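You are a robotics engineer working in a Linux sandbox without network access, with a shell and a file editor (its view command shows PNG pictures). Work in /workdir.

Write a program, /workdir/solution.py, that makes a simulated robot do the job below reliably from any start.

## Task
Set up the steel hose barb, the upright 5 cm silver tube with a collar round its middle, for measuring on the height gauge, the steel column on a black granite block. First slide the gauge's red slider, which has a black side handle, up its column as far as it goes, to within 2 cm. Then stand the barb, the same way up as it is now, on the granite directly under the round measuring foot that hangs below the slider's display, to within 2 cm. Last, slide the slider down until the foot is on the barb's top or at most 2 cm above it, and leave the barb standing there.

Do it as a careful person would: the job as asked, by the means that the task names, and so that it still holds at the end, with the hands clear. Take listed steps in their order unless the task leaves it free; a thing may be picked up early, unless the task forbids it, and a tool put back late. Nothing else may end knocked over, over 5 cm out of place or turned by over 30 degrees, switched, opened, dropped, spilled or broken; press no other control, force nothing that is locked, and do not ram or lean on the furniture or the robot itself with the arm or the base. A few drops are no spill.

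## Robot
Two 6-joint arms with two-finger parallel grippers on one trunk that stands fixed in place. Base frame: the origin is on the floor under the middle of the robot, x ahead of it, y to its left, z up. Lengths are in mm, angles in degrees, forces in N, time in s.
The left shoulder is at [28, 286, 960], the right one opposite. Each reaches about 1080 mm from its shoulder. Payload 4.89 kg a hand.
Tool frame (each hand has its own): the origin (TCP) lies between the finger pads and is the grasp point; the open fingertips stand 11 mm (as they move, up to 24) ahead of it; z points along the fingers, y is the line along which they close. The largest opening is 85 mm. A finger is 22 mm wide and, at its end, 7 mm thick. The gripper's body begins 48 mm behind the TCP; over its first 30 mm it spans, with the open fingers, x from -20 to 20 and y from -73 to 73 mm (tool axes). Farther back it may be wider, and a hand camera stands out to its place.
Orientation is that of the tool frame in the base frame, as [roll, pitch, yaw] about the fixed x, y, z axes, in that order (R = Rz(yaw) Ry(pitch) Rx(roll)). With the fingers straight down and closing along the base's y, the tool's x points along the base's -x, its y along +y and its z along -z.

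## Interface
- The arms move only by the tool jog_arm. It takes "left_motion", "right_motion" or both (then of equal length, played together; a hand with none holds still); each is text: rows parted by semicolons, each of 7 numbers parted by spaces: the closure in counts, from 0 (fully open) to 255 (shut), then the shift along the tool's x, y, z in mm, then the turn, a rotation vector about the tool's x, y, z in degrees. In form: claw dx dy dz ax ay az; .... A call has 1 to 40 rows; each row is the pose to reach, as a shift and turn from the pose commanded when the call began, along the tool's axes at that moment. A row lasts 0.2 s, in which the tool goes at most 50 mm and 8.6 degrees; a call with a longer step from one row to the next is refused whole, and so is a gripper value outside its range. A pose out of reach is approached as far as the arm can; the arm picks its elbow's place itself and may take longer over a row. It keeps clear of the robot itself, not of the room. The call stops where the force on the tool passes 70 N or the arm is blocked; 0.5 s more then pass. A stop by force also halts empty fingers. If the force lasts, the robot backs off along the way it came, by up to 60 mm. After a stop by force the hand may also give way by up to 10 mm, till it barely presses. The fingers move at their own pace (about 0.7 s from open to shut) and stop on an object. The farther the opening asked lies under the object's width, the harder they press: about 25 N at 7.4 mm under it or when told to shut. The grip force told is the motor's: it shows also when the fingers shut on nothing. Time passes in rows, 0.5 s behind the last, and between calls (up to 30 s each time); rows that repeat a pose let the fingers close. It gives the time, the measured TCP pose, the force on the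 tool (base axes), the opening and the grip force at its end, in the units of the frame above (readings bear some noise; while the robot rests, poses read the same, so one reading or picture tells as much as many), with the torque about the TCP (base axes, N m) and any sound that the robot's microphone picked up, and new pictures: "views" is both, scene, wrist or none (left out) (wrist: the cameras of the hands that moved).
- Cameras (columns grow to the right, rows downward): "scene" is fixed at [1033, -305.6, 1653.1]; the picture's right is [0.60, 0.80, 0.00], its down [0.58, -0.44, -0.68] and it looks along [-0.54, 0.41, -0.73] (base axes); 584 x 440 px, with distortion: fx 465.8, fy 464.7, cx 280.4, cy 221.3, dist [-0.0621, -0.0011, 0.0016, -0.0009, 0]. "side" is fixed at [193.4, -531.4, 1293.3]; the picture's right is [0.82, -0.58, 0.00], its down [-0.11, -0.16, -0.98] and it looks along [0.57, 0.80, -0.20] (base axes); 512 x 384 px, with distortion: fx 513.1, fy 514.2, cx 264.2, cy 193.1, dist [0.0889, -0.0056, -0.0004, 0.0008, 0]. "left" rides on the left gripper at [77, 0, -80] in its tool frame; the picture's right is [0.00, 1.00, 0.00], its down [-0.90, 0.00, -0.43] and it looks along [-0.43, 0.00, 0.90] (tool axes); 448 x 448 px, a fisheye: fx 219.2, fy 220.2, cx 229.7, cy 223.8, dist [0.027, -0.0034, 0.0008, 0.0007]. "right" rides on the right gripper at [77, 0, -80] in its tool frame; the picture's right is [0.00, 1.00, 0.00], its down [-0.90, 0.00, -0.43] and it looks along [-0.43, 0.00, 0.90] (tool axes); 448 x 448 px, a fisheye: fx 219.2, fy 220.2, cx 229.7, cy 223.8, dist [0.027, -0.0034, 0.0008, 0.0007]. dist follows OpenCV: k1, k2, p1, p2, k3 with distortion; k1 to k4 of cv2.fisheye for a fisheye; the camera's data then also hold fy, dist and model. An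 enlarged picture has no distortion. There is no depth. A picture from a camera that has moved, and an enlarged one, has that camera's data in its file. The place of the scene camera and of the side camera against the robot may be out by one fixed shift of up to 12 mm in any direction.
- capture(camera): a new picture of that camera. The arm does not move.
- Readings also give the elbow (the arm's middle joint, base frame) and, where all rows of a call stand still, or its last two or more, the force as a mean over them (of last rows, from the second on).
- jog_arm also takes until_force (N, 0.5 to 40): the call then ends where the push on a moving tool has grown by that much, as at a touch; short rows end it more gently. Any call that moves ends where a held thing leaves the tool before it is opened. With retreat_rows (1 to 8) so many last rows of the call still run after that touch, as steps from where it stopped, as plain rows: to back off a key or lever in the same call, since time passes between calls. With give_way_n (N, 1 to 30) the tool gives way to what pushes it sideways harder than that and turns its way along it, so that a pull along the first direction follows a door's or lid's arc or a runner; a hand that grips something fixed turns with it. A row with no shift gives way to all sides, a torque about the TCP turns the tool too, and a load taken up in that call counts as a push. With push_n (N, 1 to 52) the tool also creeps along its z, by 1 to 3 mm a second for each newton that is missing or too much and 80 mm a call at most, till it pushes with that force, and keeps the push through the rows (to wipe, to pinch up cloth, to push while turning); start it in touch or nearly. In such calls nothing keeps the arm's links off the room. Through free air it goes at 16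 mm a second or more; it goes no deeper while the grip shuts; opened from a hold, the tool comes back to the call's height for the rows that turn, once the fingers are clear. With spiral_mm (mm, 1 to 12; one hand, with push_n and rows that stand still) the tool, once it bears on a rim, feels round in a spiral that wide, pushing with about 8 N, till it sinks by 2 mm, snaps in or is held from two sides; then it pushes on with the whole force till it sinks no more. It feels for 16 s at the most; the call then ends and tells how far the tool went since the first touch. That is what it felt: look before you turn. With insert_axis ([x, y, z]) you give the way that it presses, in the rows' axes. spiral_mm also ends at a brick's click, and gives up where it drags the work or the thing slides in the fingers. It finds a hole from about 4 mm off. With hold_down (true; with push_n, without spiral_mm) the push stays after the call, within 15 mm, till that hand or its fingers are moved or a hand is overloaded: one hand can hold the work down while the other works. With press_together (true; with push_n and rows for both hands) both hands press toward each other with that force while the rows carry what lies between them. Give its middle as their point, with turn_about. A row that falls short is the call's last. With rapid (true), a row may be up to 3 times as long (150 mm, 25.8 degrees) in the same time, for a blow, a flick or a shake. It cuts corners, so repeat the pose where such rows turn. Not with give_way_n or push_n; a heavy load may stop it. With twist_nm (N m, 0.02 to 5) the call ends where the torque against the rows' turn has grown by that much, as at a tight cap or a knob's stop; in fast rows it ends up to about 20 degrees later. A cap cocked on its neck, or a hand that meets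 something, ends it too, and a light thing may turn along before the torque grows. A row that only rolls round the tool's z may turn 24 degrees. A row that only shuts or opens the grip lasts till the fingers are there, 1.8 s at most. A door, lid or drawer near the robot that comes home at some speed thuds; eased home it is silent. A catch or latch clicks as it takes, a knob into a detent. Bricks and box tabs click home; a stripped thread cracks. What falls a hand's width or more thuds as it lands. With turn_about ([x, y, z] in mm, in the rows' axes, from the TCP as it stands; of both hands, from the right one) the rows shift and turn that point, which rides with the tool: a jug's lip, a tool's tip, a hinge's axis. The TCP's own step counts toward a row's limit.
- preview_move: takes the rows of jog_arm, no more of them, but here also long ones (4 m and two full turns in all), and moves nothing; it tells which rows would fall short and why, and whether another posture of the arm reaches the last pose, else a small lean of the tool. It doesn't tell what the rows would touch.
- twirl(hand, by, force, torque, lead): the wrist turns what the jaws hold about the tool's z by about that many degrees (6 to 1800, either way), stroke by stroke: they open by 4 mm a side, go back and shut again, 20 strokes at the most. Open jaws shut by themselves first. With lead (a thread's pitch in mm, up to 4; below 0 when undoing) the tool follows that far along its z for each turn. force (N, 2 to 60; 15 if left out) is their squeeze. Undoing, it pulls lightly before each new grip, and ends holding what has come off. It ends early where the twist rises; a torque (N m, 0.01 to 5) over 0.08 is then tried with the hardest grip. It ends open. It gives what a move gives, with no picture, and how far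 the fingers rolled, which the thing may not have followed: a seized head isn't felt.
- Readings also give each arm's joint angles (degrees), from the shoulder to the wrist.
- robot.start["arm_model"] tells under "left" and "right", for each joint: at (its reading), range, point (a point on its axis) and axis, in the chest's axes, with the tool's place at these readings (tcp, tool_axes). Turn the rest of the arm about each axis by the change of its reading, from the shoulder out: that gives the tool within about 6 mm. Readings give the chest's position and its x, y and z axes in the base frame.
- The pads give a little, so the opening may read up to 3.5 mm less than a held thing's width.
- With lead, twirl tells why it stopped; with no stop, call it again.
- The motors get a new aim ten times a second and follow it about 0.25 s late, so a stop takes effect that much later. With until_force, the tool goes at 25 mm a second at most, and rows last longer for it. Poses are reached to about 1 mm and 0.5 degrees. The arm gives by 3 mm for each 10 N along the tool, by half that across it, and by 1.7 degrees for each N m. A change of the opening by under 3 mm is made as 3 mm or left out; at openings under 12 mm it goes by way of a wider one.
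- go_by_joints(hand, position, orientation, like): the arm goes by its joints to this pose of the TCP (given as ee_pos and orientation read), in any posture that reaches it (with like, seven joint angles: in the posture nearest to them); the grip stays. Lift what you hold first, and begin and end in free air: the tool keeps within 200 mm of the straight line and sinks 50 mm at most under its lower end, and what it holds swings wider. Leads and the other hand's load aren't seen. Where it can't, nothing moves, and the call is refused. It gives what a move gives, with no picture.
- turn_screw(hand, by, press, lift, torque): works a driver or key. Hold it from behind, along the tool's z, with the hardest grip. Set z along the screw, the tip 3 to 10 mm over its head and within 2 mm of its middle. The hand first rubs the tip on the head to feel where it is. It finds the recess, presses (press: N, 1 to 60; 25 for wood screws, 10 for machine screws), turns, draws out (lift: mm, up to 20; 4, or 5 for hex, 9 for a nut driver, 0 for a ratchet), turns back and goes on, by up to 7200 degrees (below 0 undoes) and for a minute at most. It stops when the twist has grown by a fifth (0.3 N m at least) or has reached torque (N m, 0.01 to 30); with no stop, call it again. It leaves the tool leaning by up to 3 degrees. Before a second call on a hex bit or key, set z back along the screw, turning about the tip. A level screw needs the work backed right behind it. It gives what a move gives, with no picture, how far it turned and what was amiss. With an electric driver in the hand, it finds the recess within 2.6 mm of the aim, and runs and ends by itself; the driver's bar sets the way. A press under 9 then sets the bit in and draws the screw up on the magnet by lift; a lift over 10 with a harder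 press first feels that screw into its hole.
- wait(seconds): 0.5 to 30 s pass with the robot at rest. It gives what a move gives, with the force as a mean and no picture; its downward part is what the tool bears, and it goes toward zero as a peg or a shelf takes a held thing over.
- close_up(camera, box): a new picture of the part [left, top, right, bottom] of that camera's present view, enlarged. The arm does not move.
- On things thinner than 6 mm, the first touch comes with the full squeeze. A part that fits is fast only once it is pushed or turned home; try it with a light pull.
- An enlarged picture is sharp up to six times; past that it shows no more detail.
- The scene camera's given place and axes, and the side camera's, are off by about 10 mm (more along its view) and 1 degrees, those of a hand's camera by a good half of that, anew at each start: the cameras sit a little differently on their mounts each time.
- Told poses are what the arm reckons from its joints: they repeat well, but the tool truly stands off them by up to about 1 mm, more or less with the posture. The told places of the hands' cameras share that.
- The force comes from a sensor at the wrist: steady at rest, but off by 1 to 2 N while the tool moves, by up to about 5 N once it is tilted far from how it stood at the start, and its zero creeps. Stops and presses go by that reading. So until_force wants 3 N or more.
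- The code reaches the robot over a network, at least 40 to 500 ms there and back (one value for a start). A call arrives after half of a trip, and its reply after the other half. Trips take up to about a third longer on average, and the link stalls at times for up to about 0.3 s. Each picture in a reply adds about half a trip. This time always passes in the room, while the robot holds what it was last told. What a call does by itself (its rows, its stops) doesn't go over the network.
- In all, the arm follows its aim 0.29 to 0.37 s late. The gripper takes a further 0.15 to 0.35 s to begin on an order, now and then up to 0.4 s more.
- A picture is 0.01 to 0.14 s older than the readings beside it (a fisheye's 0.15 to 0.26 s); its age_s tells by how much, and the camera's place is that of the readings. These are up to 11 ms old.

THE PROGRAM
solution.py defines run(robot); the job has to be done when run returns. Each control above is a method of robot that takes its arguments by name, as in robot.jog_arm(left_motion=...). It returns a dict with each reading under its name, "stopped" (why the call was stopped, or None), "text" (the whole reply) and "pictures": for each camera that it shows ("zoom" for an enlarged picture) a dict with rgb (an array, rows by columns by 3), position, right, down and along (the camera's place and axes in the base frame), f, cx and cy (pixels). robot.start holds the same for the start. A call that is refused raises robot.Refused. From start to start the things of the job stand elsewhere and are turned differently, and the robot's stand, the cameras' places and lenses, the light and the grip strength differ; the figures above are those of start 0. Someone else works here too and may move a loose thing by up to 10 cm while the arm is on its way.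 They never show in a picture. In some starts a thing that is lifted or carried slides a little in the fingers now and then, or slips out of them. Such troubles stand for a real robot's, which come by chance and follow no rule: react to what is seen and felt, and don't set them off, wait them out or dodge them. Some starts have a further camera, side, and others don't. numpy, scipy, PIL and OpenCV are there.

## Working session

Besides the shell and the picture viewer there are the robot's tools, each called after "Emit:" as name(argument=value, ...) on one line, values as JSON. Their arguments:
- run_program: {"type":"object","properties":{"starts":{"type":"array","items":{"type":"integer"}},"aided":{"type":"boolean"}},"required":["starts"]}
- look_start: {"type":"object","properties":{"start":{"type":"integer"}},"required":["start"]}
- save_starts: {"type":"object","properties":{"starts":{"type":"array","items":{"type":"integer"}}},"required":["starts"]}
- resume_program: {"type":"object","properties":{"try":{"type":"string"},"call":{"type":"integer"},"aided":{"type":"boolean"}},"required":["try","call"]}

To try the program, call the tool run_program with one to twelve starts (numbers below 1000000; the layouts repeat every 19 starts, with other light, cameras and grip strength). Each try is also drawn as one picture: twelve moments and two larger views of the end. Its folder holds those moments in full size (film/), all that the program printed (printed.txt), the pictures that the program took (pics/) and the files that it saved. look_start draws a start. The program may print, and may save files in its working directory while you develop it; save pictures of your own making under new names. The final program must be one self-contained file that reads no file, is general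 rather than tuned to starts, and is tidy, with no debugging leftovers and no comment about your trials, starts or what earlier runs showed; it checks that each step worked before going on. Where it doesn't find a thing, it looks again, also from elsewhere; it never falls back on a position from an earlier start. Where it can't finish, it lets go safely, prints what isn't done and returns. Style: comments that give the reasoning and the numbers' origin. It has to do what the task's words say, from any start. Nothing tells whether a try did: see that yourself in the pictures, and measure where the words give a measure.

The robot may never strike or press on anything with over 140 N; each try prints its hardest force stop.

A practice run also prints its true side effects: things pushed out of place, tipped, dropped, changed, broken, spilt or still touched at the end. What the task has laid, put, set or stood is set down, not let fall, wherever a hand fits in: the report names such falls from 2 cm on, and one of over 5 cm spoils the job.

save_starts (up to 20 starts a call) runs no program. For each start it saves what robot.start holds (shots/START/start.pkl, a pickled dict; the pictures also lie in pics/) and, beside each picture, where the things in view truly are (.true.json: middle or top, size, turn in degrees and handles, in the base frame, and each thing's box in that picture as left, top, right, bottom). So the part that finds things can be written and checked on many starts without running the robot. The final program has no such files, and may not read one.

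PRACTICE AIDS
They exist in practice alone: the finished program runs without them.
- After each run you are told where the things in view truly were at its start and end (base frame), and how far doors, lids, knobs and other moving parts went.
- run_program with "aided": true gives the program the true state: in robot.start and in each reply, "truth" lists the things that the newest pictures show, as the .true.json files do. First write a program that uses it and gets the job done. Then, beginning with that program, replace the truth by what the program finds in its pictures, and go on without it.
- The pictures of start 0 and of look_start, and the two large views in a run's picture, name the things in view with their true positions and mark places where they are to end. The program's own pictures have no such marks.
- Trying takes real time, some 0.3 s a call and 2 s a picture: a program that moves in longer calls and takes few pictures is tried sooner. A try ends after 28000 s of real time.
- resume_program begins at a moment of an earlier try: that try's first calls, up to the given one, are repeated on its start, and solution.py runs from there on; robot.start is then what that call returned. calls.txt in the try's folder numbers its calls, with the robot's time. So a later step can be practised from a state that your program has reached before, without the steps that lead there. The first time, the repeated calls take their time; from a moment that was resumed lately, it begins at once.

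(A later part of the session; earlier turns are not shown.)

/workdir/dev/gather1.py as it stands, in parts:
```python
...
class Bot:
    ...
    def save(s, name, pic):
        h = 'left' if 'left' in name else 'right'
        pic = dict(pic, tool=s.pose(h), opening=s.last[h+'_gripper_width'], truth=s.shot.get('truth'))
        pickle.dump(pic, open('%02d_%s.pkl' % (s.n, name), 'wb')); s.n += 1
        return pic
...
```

View /workdir/dev/s3417.png

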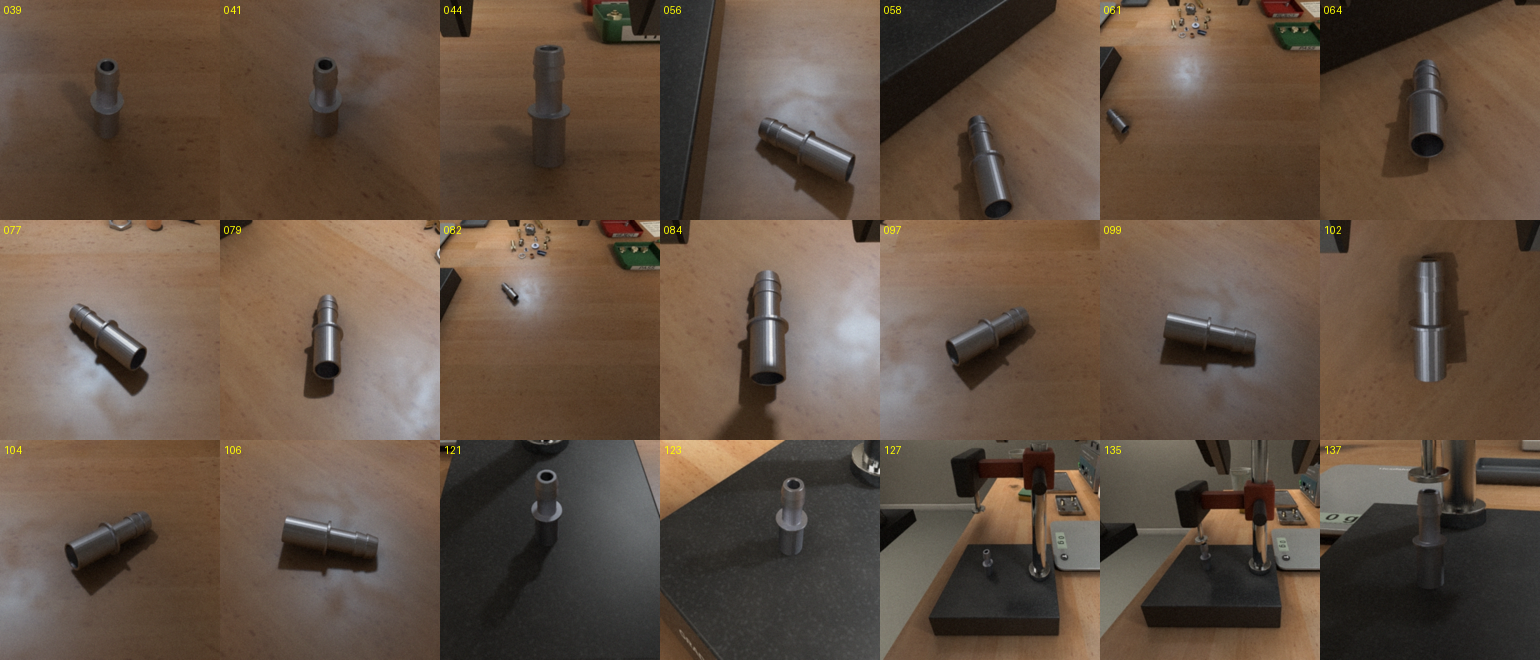

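Emit:
run_program(starts=[200003,250111,310207,377777,420420,505051,611953,700001,745678,812345,900900,987654])

```text
start 200003: the program ran to its end; ended at 111 s after 58 calls; force stops 0; side effects: none; picture: runs/018_start200003/film.png
truly, at the start (base frame, mm): slider of the height gauge middle [679.0, 198.0, 989.0], slid to 13.9 (shut 140.0, open 0.0); steel hose barb middle [790.0, 30.0, 886.0], turned -30.0 degrees; granite under the gauge's foot top [630.0, 200.0, 905.0], turned -90.0 degrees; on key of the height gauge middle [614.0, 200.0, 973.0], slid to -0.0 (shut 0.0, open 2.0)
truly, at the end (base frame, mm): slider of the height gauge middle [679.0, 198.0, 1036.0], slid to 60.8 (shut 140.0, open 0.0); steel hose barb middle [630.0, 199.0, 931.0], turned -30.0 degrees; granite under the gauge's foot top [630.0, 200.0, 905.0], turned -90.0 degrees; on key of the height gauge middle [614.0, 200.0, 1020.0], slid to -0.0 (shut 0.0, open 2.0); height gauge middle [660.0, 200.0, 1007.0], turned -90.0 degrees; parts scale tare button middle [789.0, 260.0, 879.0], slid to -0.0 (shut 0.0, open 2.0); bronze bush middle [833.0, -40.0, 865.0], turned -90.0 degrees
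truly, parts that move: slider of the height gauge slides from 140 (shut) to 0 (open) mm: 13.9 at the start, 13.9 to 140 on the way, 60.8 at the end; on key of the height gauge slides from 0 (shut) to 2 (open) mm: -0 at the start, -0 to -0 on the way, -0 at the end; parts scale tare button slides from 0 (shut) to 2 (open) mm: -0 at the start, -0 to -0 on the way, -0 at the end; arm of the inspection lamp turns from 0 (shut) to 70 (open) degrees: 0 at the start, 0 to 0 on the way, 0 at the end
Done: the barb stands under the foot, 10 mm below it.

start 250111: the program ran to its end; ended at 125 s after 58 calls; force stops 0; side effects: none; picture: runs/018_start250111/film.png
truly, at the start (base frame, mm): slider of the height gauge middle [679.0, 148.0, 989.0], slid to 13.9 (shut 140.0, open 0.0); steel hose barb middle [538.0, -337.0, 886.0], turned 38.0 degrees; granite under the gauge's foot top [630.0, 150.0, 905.0], turned -90.0 degrees; on key of the height gauge middle [614.0, 150.0, 973.0], slid to -0.0 (shut 0.0, open 2.0)
truly, at the end (base frame, mm): slider of the height gauge middle [680.0, 148.0, 1036.0], slid to 60.5 (shut 140.0, open 0.0); steel hose barb middle [633.0, 150.0, 931.0], turned 38.0 degrees; granite under the gauge's foot top [630.0, 150.0, 905.0], turned -90.0 degrees; on key of the height gauge middle [615.0, 150.0, 1019.0], slid to -0.0 (shut 0.0, open 2.0); height gauge middle [660.0, 150.0, 1007.0], turned -90.0 degrees
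truly, parts that move: slider of the height gauge slides from 140 (shut) to 0 (open) mm: 13.9 at the start, 13.7 to 140 on the way, 60.5 at the end; on key of the height gauge slides from 0 (shut) to 2 (open) mm: -0 at the start, -0 to -0 on the way, -0 at the end; parts scale tare button slides from 0 (shut) to 2 (open) mm: -0 at the start, -0 to -0 on the way, -0 at the end; arm of the inspection lamp turns from 0 (shut) to 70 (open) degrees: 0 at the start, 0 to 0 on the way, 0 at the end
Done: the barb stands under the foot, 9 mm below it.

start 310207: the program ran to its end; ended at 123 s after 58 calls; force stops 0; side effects: none; picture: runs/018_start310207/film.png
truly, at the start (base frame, mm): slider of the height gauge middle [679.0, 148.0, 989.0], slid to 13.9 (shut 140.0, open 0.0); steel hose barb middle [725.0, -265.0, 886.0], turned -47.0 degrees; granite under the gauge's foot top [630.0, 150.0, 905.0], turned -90.0 degrees; on key of the height gauge middle [614.0, 150.0, 973.0], slid to -0.0 (shut 0.0, open 2.0); height gauge middle [660.0, 150.0, 1007.0], turned -90.0 degrees
truly, at the end (base frame, mm): slider of the height gauge middle [679.0, 148.0, 1036.0], slid to 60.6 (shut 140.0, open 0.0); steel hose barb middle [631.0, 150.0, 931.0], turned -47.0 degrees; granite under the gauge's foot top [630.0, 150.0, 905.0], turned -90.0 degrees; on key of the height gauge middle [615.0, 150.0, 1020.0], slid to -0.0 (shut 0.0, open 2.0); height gauge middle [660.0, 150.0, 1007.0], turned -90.0 degrees; steel lock nut middle [836.0, -62.0, 862.0], turned -179.0 degrees; bronze bush middle [833.0, -90.0, 865.0], turned -90.0 degrees
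truly, parts that move: slider of the height gauge slides from 140 (shut) to 0 (open) mm: 13.9 at the start, 13.7 to 140 on the way, 60.6 at the end; on key of the height gauge slides from 0 (shut) to 2 (open) mm: -0 at the start, -0 to -0 on the way, -0 at the end; parts scale tare button slides from 0 (shut) to 2 (open) mm: -0 at the start, -0 to -0 on the way, -0 at the end; arm of the inspection lamp turns from 0 (shut) to 70 (open) degrees: 0 at the start, 0 to 0 on the way, 0 at the end
Done: the barb stands under the foot, 10 mm below it.

start 377777: the program ran to its end; ended at 135 s after 58 calls; force stops 0; side effects: none; picture: runs/018_start377777/film.png
truly, at the start (base frame, mm): slider of the height gauge middle [729.0, 148.0, 989.0], slid to 13.9 (shut 140.0, open 0.0); steel hose barb middle [844.0, -36.0, 886.0], turned -175.0 degrees; granite under the gauge's foot top [680.0, 150.0, 905.0], turned -90.0 degrees
truly, at the end (base frame, mm): slider of the height gauge middle [729.0, 148.0, 1036.0], slid to 60.1 (shut 140.0, open 0.0); steel hose barb middle [682.0, 150.0, 931.0], turned -176.0 degrees; granite under the gauge's foot top [680.0, 150.0, 905.0], turned -90.0 degrees; on key of the height gauge middle [664.0, 150.0, 1019.0], slid to -0.0 (shut 0.0, open 2.0); height gauge middle [710.0, 150.0, 1007.0], turned -90.0 degrees; parts scale tare button middle [839.0, 210.0, 879.0], slid to -0.0 (shut 0.0, open 2.0); steel lock nut middle [886.0, -62.0, 862.0], turned -179.0 degrees; bronze bush middle [883.0, -90.0, 865.0], turned -90.0 degrees
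truly, parts that move: slider of the height gauge slides from 140 (shut) to 0 (open) mm: 13.9 at the start, 13.9 to 140 on the way, 60.1 at the end; on key of the height gauge slides from 0 (shut) to 2 (open) mm: -0 at the start, -0 to -0 on the way, -0 at the end; parts scale tare button slides from 0 (shut) to 2 (open) mm: -0 at the start, -0 to -0 on the way, -0 at the end; arm of the inspection lamp turns from 0 (shut) to 70 (open) degrees: 0 at the start, 0 to 0 on the way, 0 at the end
Done: the barb stands under the foot, 9 mm below it.

start 420420: the program ran to its end; ended at 116 s after 58 calls; force stops 0; side effects: none; picture: runs/018_start420420/film.png
truly, at the start (base frame, mm): slider of the height gauge middle [729.0, 98.0, 989.0], slid to 13.9 (shut 140.0, open 0.0); steel hose barb middle [572.0, -237.0, 886.0], turned -83.0 degrees; granite under the gauge's foot top [680.0, 100.0, 905.0], turned -90.0 degrees; on key of the height gauge middle [664.0, 100.0, 973.0], slid to -0.0 (shut 0.0, open 2.0)
truly, at the end (base frame, mm): slider of the height gauge middle [729.0, 98.0, 1035.0], slid to 59.9 (shut 140.0, open 0.0); steel hose barb middle [681.0, 99.0, 931.0], turned -83.0 degrees; granite under the gauge's foot top [680.0, 100.0, 905.0], turned -90.0 degrees; on key of the height gauge middle [665.0, 100.0, 1019.0], slid to -0.0 (shut 0.0, open 2.0); height gauge middle [710.0, 100.0, 1007.0], turned -90.0 degrees; parts scale tare button middle [839.0, 160.0, 879.0], slid to -0.0 (shut 0.0, open 2.0); steel lock nut middle [886.0, -112.0, 862.0], turned -179.0 degrees; bronze bush middle [883.0, -140.0, 865.0], turned -90.0 degrees
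truly, parts that move: slider of the height gauge slides from 140 (shut) to 0 (open) mm: 13.9 at the start, 13.7 to 134.3 on the way, 59.9 at the end; on key of the height gauge slides from 0 (shut) to 2 (open) mm: -0 at the start, -0 to -0 on the way, -0 at the end; parts scale tare button slides from 0 (shut) to 2 (open) mm: -0 at the start, -0 to -0 on the way, -0 at the end; arm of the inspection lamp turns from 0 (shut) to 70 (open) degrees: 0 at the start, 0 to 0 on the way, 0 at the end
Done: the barb stands under the foot, 9 mm below it.

start 505051: the program ran to its end; ended at 136 s after 58 calls; force stops 0; side effects: none; picture: runs/018_start505051/film.png
truly, at the start (base frame, mm): slider of the height gauge middle [679.0, 98.0, 989.0], slid to 13.9 (shut 140.0, open 0.0); steel hose barb middle [596.0, -376.0, 886.0], turned 61.0 degrees; granite under the gauge's foot top [630.0, 100.0, 905.0], turned -90.0 degrees; on key of the height gauge middle [614.0, 100.0, 973.0], slid to -0.0 (shut 0.0, open 2.0)
truly, at the end (base frame, mm): slider of the height gauge middle [679.0, 98.0, 1036.0], slid to 60.3 (shut 140.0, open 0.0); steel hose barb middle [629.0, 100.0, 931.0], turned 61.0 degrees; granite under the gauge's foot top [630.0, 100.0, 905.0], turned -90.0 degrees; on key of the height gauge middle [614.0, 100.0, 1019.0], slid to -0.0 (shut 0.0, open 2.0); height gauge middle [660.0, 100.0, 1007.0], turned -90.0 degrees; steel lock nut middle [836.0, -112.0, 862.0], turned -179.0 degrees; bronze bush middle [833.0, -140.0, 865.0], turned -90.0 degrees
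truly, parts that move: slider of the height gauge slides from 140 (shut) to 0 (open) mm: 13.9 at the start, 13.9 to 140 on the way, 60.3 at the end; on key of the height gauge slides from 0 (shut) to 2 (open) mm: -0 at the start, -0 to -0 on the way, -0 at the end; parts scale tare button slides from 0 (shut) to 2 (open) mm: -0 at the start, -0 to -0 on the way, -0 at the end; arm of the inspection lamp turns from 0 (shut) to 70 (open) degrees: 0 at the start, 0 to 0 on the way, 0 at the end
Done: the barb stands under the foot, 9 mm below it.

start 611953: the program ran to its end; ended at 127 s after 58 calls; force stops 0; side effects: none; picture: runs/018_start611953/film.png
truly, at the start (base frame, mm): slider of the height gauge middle [729.0, 148.0, 989.0], slid to 13.9 (shut 140.0, open 0.0); steel hose barb middle [884.0, -173.0, 886.0], turned -32.0 degrees; granite under the gauge's foot top [680.0, 150.0, 905.0], turned -90.0 degrees; on key of the height gauge middle [664.0, 150.0, 973.0], slid to -0.0 (shut 0.0, open 2.0)
truly, at the end (base frame, mm): slider of the height gauge middle [729.0, 147.0, 1034.0], slid to 58.9 (shut 140.0, open 0.0); steel hose barb middle [680.0, 151.0, 931.0], turned -32.0 degrees; granite under the gauge's foot top [680.0, 150.0, 905.0], turned -90.0 degrees; on key of the height gauge middle [664.0, 150.0, 1018.0], slid to -0.0 (shut 0.0, open 2.0); height gauge middle [710.0, 150.0, 1007.0], turned -90.0 degrees; parts scale tare button middle [839.0, 210.0, 879.0], slid to -0.0 (shut 0.0, open 2.0)
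truly, parts that move: slider of the height gauge slides from 140 (shut) to 0 (open) mm: 13.9 at the start, 13.7 to 140 on the way, 58.9 at the end; on key of the height gauge slides from 0 (shut) to 2 (open) mm: -0 at the start, -0 to -0 on the way, -0 at the end; parts scale tare button slides from 0 (shut) to 2 (open) mm: -0 at the start, -0 to -0 on the way, -0 at the end; arm of the inspection lamp turns from 0 (shut) to 70 (open) degrees: 0 at the start, 0 to 0 on the way, 0 at the end
Done: the barb stands under the foot, 8 mm below it.

start 700001: the program ran to its end; ended at 271 s after 109 calls; force stops 0; side effects: none; picture: runs/018_start700001/film.png
truly, at the start (base frame, mm): slider of the height gauge middle [679.0, 148.0, 989.0], slid to 13.9 (shut 140.0, open 0.0); steel hose barb middle [683.0, -233.0, 886.0], turned -31.0 degrees; granite under the gauge's foot top [630.0, 150.0, 905.0], turned -90.0 degrees
truly, at the end (base frame, mm): slider of the height gauge middle [679.0, 148.0, 1035.0], slid to 59.6 (shut 140.0, open 0.0); steel hose barb middle [629.0, 150.0, 931.0], turned 15.0 degrees; granite under the gauge's foot top [630.0, 150.0, 905.0], turned -90.0 degrees; on key of the height gauge middle [614.0, 150.0, 1019.0], slid to -0.0 (shut 0.0, open 2.0); height gauge middle [660.0, 150.0, 1007.0], turned -90.0 degrees; parts scale tare button middle [789.0, 210.0, 879.0], slid to -0.0 (shut 0.0, open 2.0); steel lock nut middle [836.0, -62.0, 862.0], turned -179.0 degrees; bronze bush middle [833.0, -90.0, 865.0], turned -90.0 degrees
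truly, parts that move: slider of the height gauge slides from 140 (shut) to 0 (open) mm: 13.9 at the start, 13.9 to 140 on the way, 59.6 at the end; on key of the height gauge slides from 0 (shut) to 2 (open) mm: -0 at the start, -0 to -0 on the way, -0 at the end; parts scale tare button slides from 0 (shut) to 2 (open) mm: -0 at the start, -0 to -0 on the way, -0 at the end; arm of the inspection lamp turns from 0 (shut) to 70 (open) degrees: 0 at the start, 0 to 0 on the way, 0 at the end
The barb has got away from the fingers.
The barb has got away from the fingers.
Done: the barb stands under the foot, 9 mm below it.

start 745678: the program ran to its end; ended at 194 s after 80 calls; force stops 0; side effects: none; picture: runs/018_start745678/film.png
truly, at the start (base frame, mm): slider of the height gauge middle [729.0, 198.0, 989.0], slid to 13.9 (shut 140.0, open 0.0); steel hose barb middle [633.0, -79.0, 886.0], turned 49.0 degrees; granite under the gauge's foot top [680.0, 200.0, 905.0], turned -90.0 degrees; on key of the height gauge middle [664.0, 200.0, 973.0], slid to -0.0 (shut 0.0, open 2.0)
truly, at the end (base frame, mm): slider of the height gauge middle [729.0, 198.0, 1037.0], slid to 61.4 (shut 140.0, open 0.0); steel hose barb middle [681.0, 201.0, 931.0], turned -134.0 degrees; granite under the gauge's foot top [680.0, 200.0, 905.0], turned -90.0 degrees; on key of the height gauge middle [664.0, 200.0, 1020.0], slid to -0.0 (shut 0.0, open 2.0); height gauge middle [710.0, 200.0, 1007.0], turned -90.0 degrees
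truly, parts that move: slider of the height gauge slides from 140 (shut) to 0 (open) mm: 13.9 at the start, 13.8 to 140 on the way, 61.4 at the end; on key of the height gauge slides from 0 (shut) to 2 (open) mm: -0 at the start, -0 to -0 on the way, -0 at the end; parts scale tare button slides from 0 (shut) to 2 (open) mm: -0 at the start, -0 to -0 on the way, -0 at the end; arm of the inspection lamp turns from 0 (shut) to 70 (open) degrees: 0 at the start, 0 to 0 on the way, 0 at the end
The barb has got away from the fingers.
Done: the barb stands under the foot, 10 mm below it.

start 812345: the program ran to its end; ended at 130 s after 58 calls; force stops 0; side effects: none; picture: runs/018_start812345/film.png
truly, at the start (base frame, mm): slider of the height gauge middle [729.0, 148.0, 989.0], slid to 13.9 (shut 140.0, open 0.0); steel hose barb middle [844.0, -36.0, 886.0], turned -175.0 degrees; granite under the gauge's foot top [680.0, 150.0, 905.0], turned -90.0 degrees
truly, at the end (base frame, mm): slider of the height gauge middle [729.0, 148.0, 1036.0], slid to 60.1 (shut 140.0, open 0.0); steel hose barb middle [679.0, 150.0, 931.0], turned -172.0 degrees; granite under the gauge's foot top [680.0, 150.0, 905.0], turned -90.0 degrees; on key of the height gauge middle [665.0, 150.0, 1019.0], slid to -0.0 (shut 0.0, open 2.0); height gauge middle [710.0, 150.0, 1007.0], turned -90.0 degrees; parts scale tare button middle [839.0, 210.0, 879.0], slid to -0.0 (shut 0.0, open 2.0)
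truly, parts that move: slider of the height gauge slides from 140 (shut) to 0 (open) mm: 13.9 at the start, 13.7 to 140 on the way, 60.1 at the end; on key of the height gauge slides from 0 (shut) to 2 (open) mm: -0 at the start, -0 to -0 on the way, -0 at the end; parts scale tare button slides from 0 (shut) to 2 (open) mm: -0 at the start, -0 to -0 on the way, -0 at the end; arm of the inspection lamp turns from 0 (shut) to 70 (open) degrees: 0 at the start, 0 to 0 on the way, 0 at the end
Done: the barb stands under the foot, 9 mm below it.

start 900900: the program ran to its end; ended at 128 s after 58 calls; force stops 0; side effects: none; picture: runs/018_start900900/film.png
truly, at the start (base frame, mm): slider of the height gauge middle [679.0, 148.0, 989.0], slid to 13.9 (shut 140.0, open 0.0); steel hose barb middle [686.0, -196.0, 886.0], turned -34.0 degrees; granite under the gauge's foot top [630.0, 150.0, 905.0], turned -90.0 degrees; on key of the height gauge middle [614.0, 150.0, 973.0], slid to -0.0 (shut 0.0, open 2.0)
truly, at the end (base frame, mm): slider of the height gauge middle [680.0, 148.0, 1036.0], slid to 60.8 (shut 140.0, open 0.0); steel hose barb middle [631.0, 150.0, 931.0], turned -33.0 degrees; granite under the gauge's foot top [630.0, 150.0, 905.0], turned -90.0 degrees; on key of the height gauge middle [615.0, 150.0, 1020.0], slid to -0.0 (shut 0.0, open 2.0); height gauge middle [660.0, 150.0, 1007.0], turned -90.0 degrees; steel lock nut middle [836.0, -62.0, 862.0], turned -179.0 degrees; bronze bush middle [833.0, -90.0, 865.0], turned -90.0 degrees
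truly, parts that move: slider of the height gauge slides from 140 (shut) to 0 (open) mm: 13.9 at the start, 13.8 to 140 on the way, 60.8 at the end; on key of the height gauge slides from 0 (shut) to 2 (open) mm: -0 at the start, -0 to -0 on the way, -0 at the end; parts scale tare button slides from 0 (shut) to 2 (open) mm: -0 at the start, -0 to -0 on the way, -0 at the end; arm of the inspection lamp turns from 0 (shut) to 70 (open) degrees: 0 at the start, 0 to 0 on the way, 0 at the end
Done: the barb stands under the foot, 10 mm below it.

start 987654: the program ran to its end; ended at 119 s after 58 calls; force stops 0; side effects: none; picture: runs/018_start987654/film.png
truly, at the start (base frame, mm): slider of the height gauge middle [679.0, 148.0, 989.0], slid to 13.9 (shut 140.0, open 0.0); steel hose barb middle [686.0, -196.0, 886.0], turned -34.0 degrees; granite under the gauge's foot top [630.0, 150.0, 905.0], turned -90.0 degrees
truly, at the end (base frame, mm): slider of the height gauge middle [679.0, 148.0, 1037.0], slid to 61.1 (shut 140.0, open 0.0); steel hose barb middle [632.0, 151.0, 931.0], turned -34.0 degrees; granite under the gauge's foot top [630.0, 150.0, 905.0], turned -90.0 degrees; on key of the height gauge middle [614.0, 150.0, 1020.0], slid to -0.0 (shut 0.0, open 2.0); height gauge middle [660.0, 150.0, 1007.0], turned -90.0 degrees; steel lock nut middle [836.0, -62.0, 862.0], turned -179.0 degrees; bronze bush middle [833.0, -90.0, 865.0], turned -90.0 degrees
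truly, parts that move: slider of the height gauge slides from 140 (shut) to 0 (open) mm: 13.9 at the start, 13.9 to 140 on the way, 61.1 at the end; on key of the height gauge slides from 0 (shut) to 2 (open) mm: -0 at the start, -0 to -0 on the way, -0 at the end; parts scale tare button slides from 0 (shut) to 2 (open) mm: -0 at the start, -0 to -0 on the way, -0 at the end; arm of the inspection lamp turns from 0 (shut) to 70 (open) degrees: 0 at the start, 0 to 0 on the way, 0 at the end
Done: the barb stands under the foot, 10 mm below it.
```

```bash
cd /workdir && for r in 018_start420420 018_start310207 018_start200003; do sed -n 13,21p runs/$r/calls.txt | tr '\n' ';'; echo; done; python3 - <<'E'
from PIL import Image, ImageDraw
import glob
def sheet(fs, labels, cols, s, out):
    o=Image.new('RGB',(cols*s,((len(fs)+cols-1)//cols)*s)); d=ImageDraw.Draw(o)
    for k,(f,l) in enumerate(zip(fs,labels)):
        o.paste(Image.open(f).convert('RGB').resize((s,s)).rotate(180),(s*(k%cols),s*(k//cols))); d.text((s*(k%cols)+4,s*(k//cols)+4),l,fill='yellow')
    o.save(out)
runs=sorted(glob.glob('runs/017_start*')+glob.glob('runs/018_start*'))
sheet([sorted(glob.glob(r+'/pics/*_zoom.png'))[-1] for r in runs],[r.split('start')[1] for r in runs],6,240,'dev/ends2.png')
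fs=[f for r in ('018_start700001','018_start745678') for f in sorted(glob.glob(f'runs/{r}/pics/*_zoom.png')) if int(f.split('/')[-1][:3])>=43]
sheet(fs,[f.split('start')[1][:6]+' '+f.split('/')[-1][:3] for f in fs],8,190,'dev/slips2.png')
E
```

```text
13 26.2 s jog_arm;14 29.3 s jog_arm;15 31.2 s jog_arm;16 37.2 s jog_arm;17 38.6 s jog_arm;18 40.7 s jog_arm;19 43.3 s jog_arm;20 43.4 s close_up;21 47.3 s jog_arm;
13 27.7 s jog_arm;14 30.9 s jog_arm;15 33.0 s jog_arm;16 39.1 s jog_arm;17 41.2 s jog_arm;18 43.2 s jog_arm;19 45.9 s jog_arm;20 46.1 s close_up;21 50.1 s jog_arm;
13 24.0 s jog_arm;14 27.0 s jog_arm;15 28.7 s jog_arm;16 34.7 s jog_arm;17 36.5 s jog_arm;18 38.2 s jog_arm;19 40.7 s jog_arm;20 40.8 s close_up;21 44.6 s jog_arm;
```

View /workdir/dev/ends2.png

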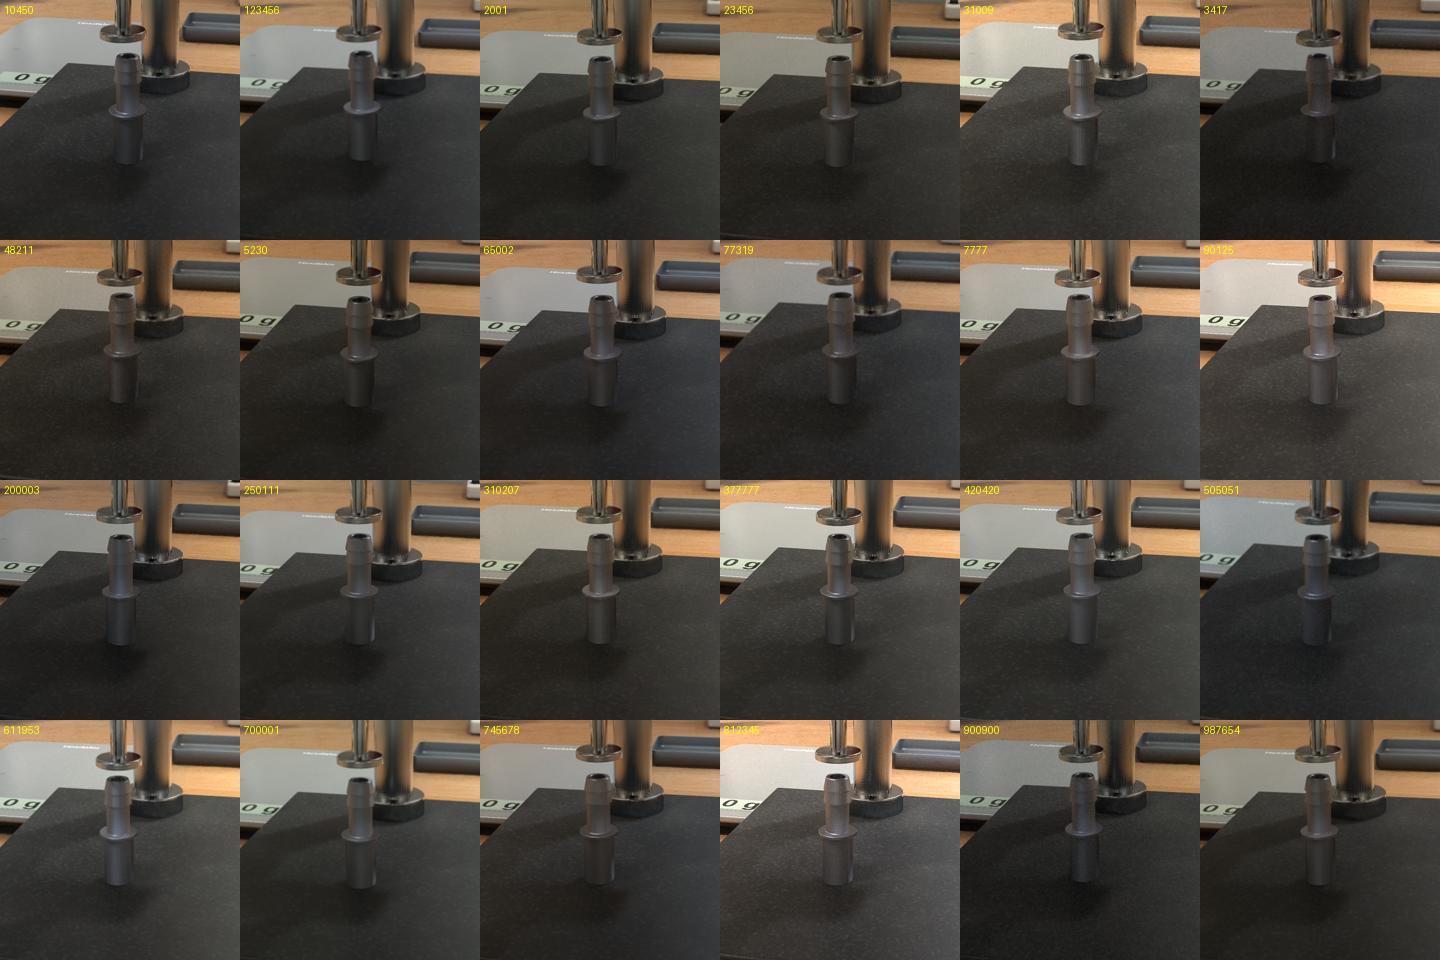

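View /workdir/dev/slips2.png

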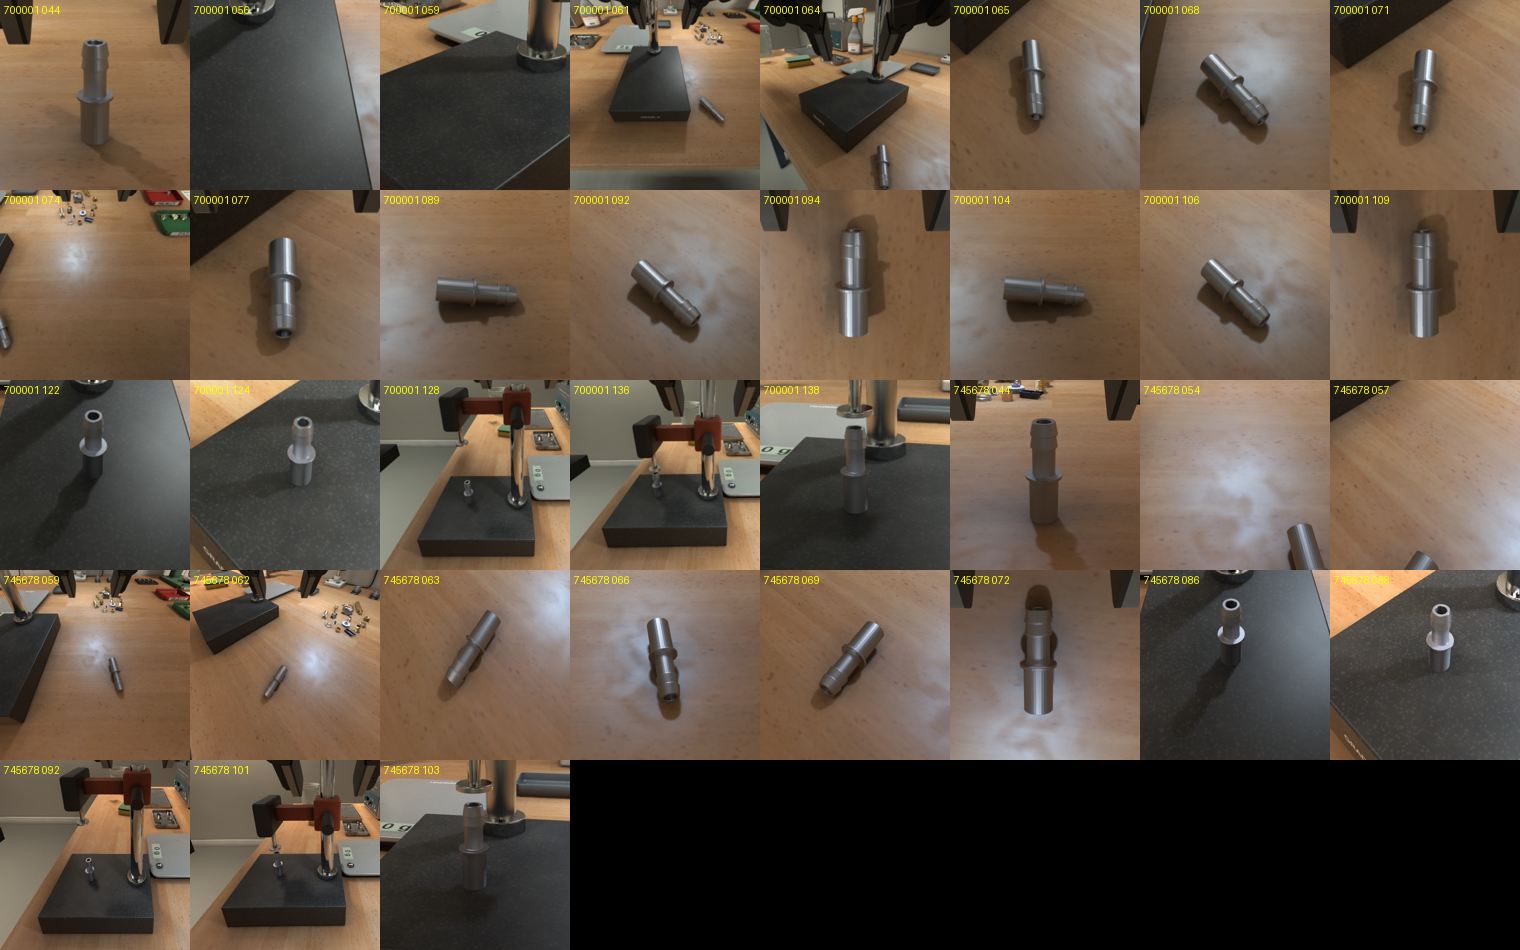

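```bash
cd /workdir && cmp solution.py runs/018_start987654/solution.py && cmp solution.py runs/015_start114/solution.py && echo same; grep -nE "open\(|pickle|truth|imwrite|\.save\(" solution.py; grep -c "got away" runs/01[5-8]_*/printed.txt | grep -v ":0"; grep -l "Trouble\|Not done" runs/01[5-8]_*/printed.txt
```

```text
same
runs/015_start117/printed.txt:1
runs/016_start126/printed.txt:1
runs/017_start3417/printed.txt:1
runs/018_start700001/printed.txt:2
runs/018_start745678/printed.txt:1
```

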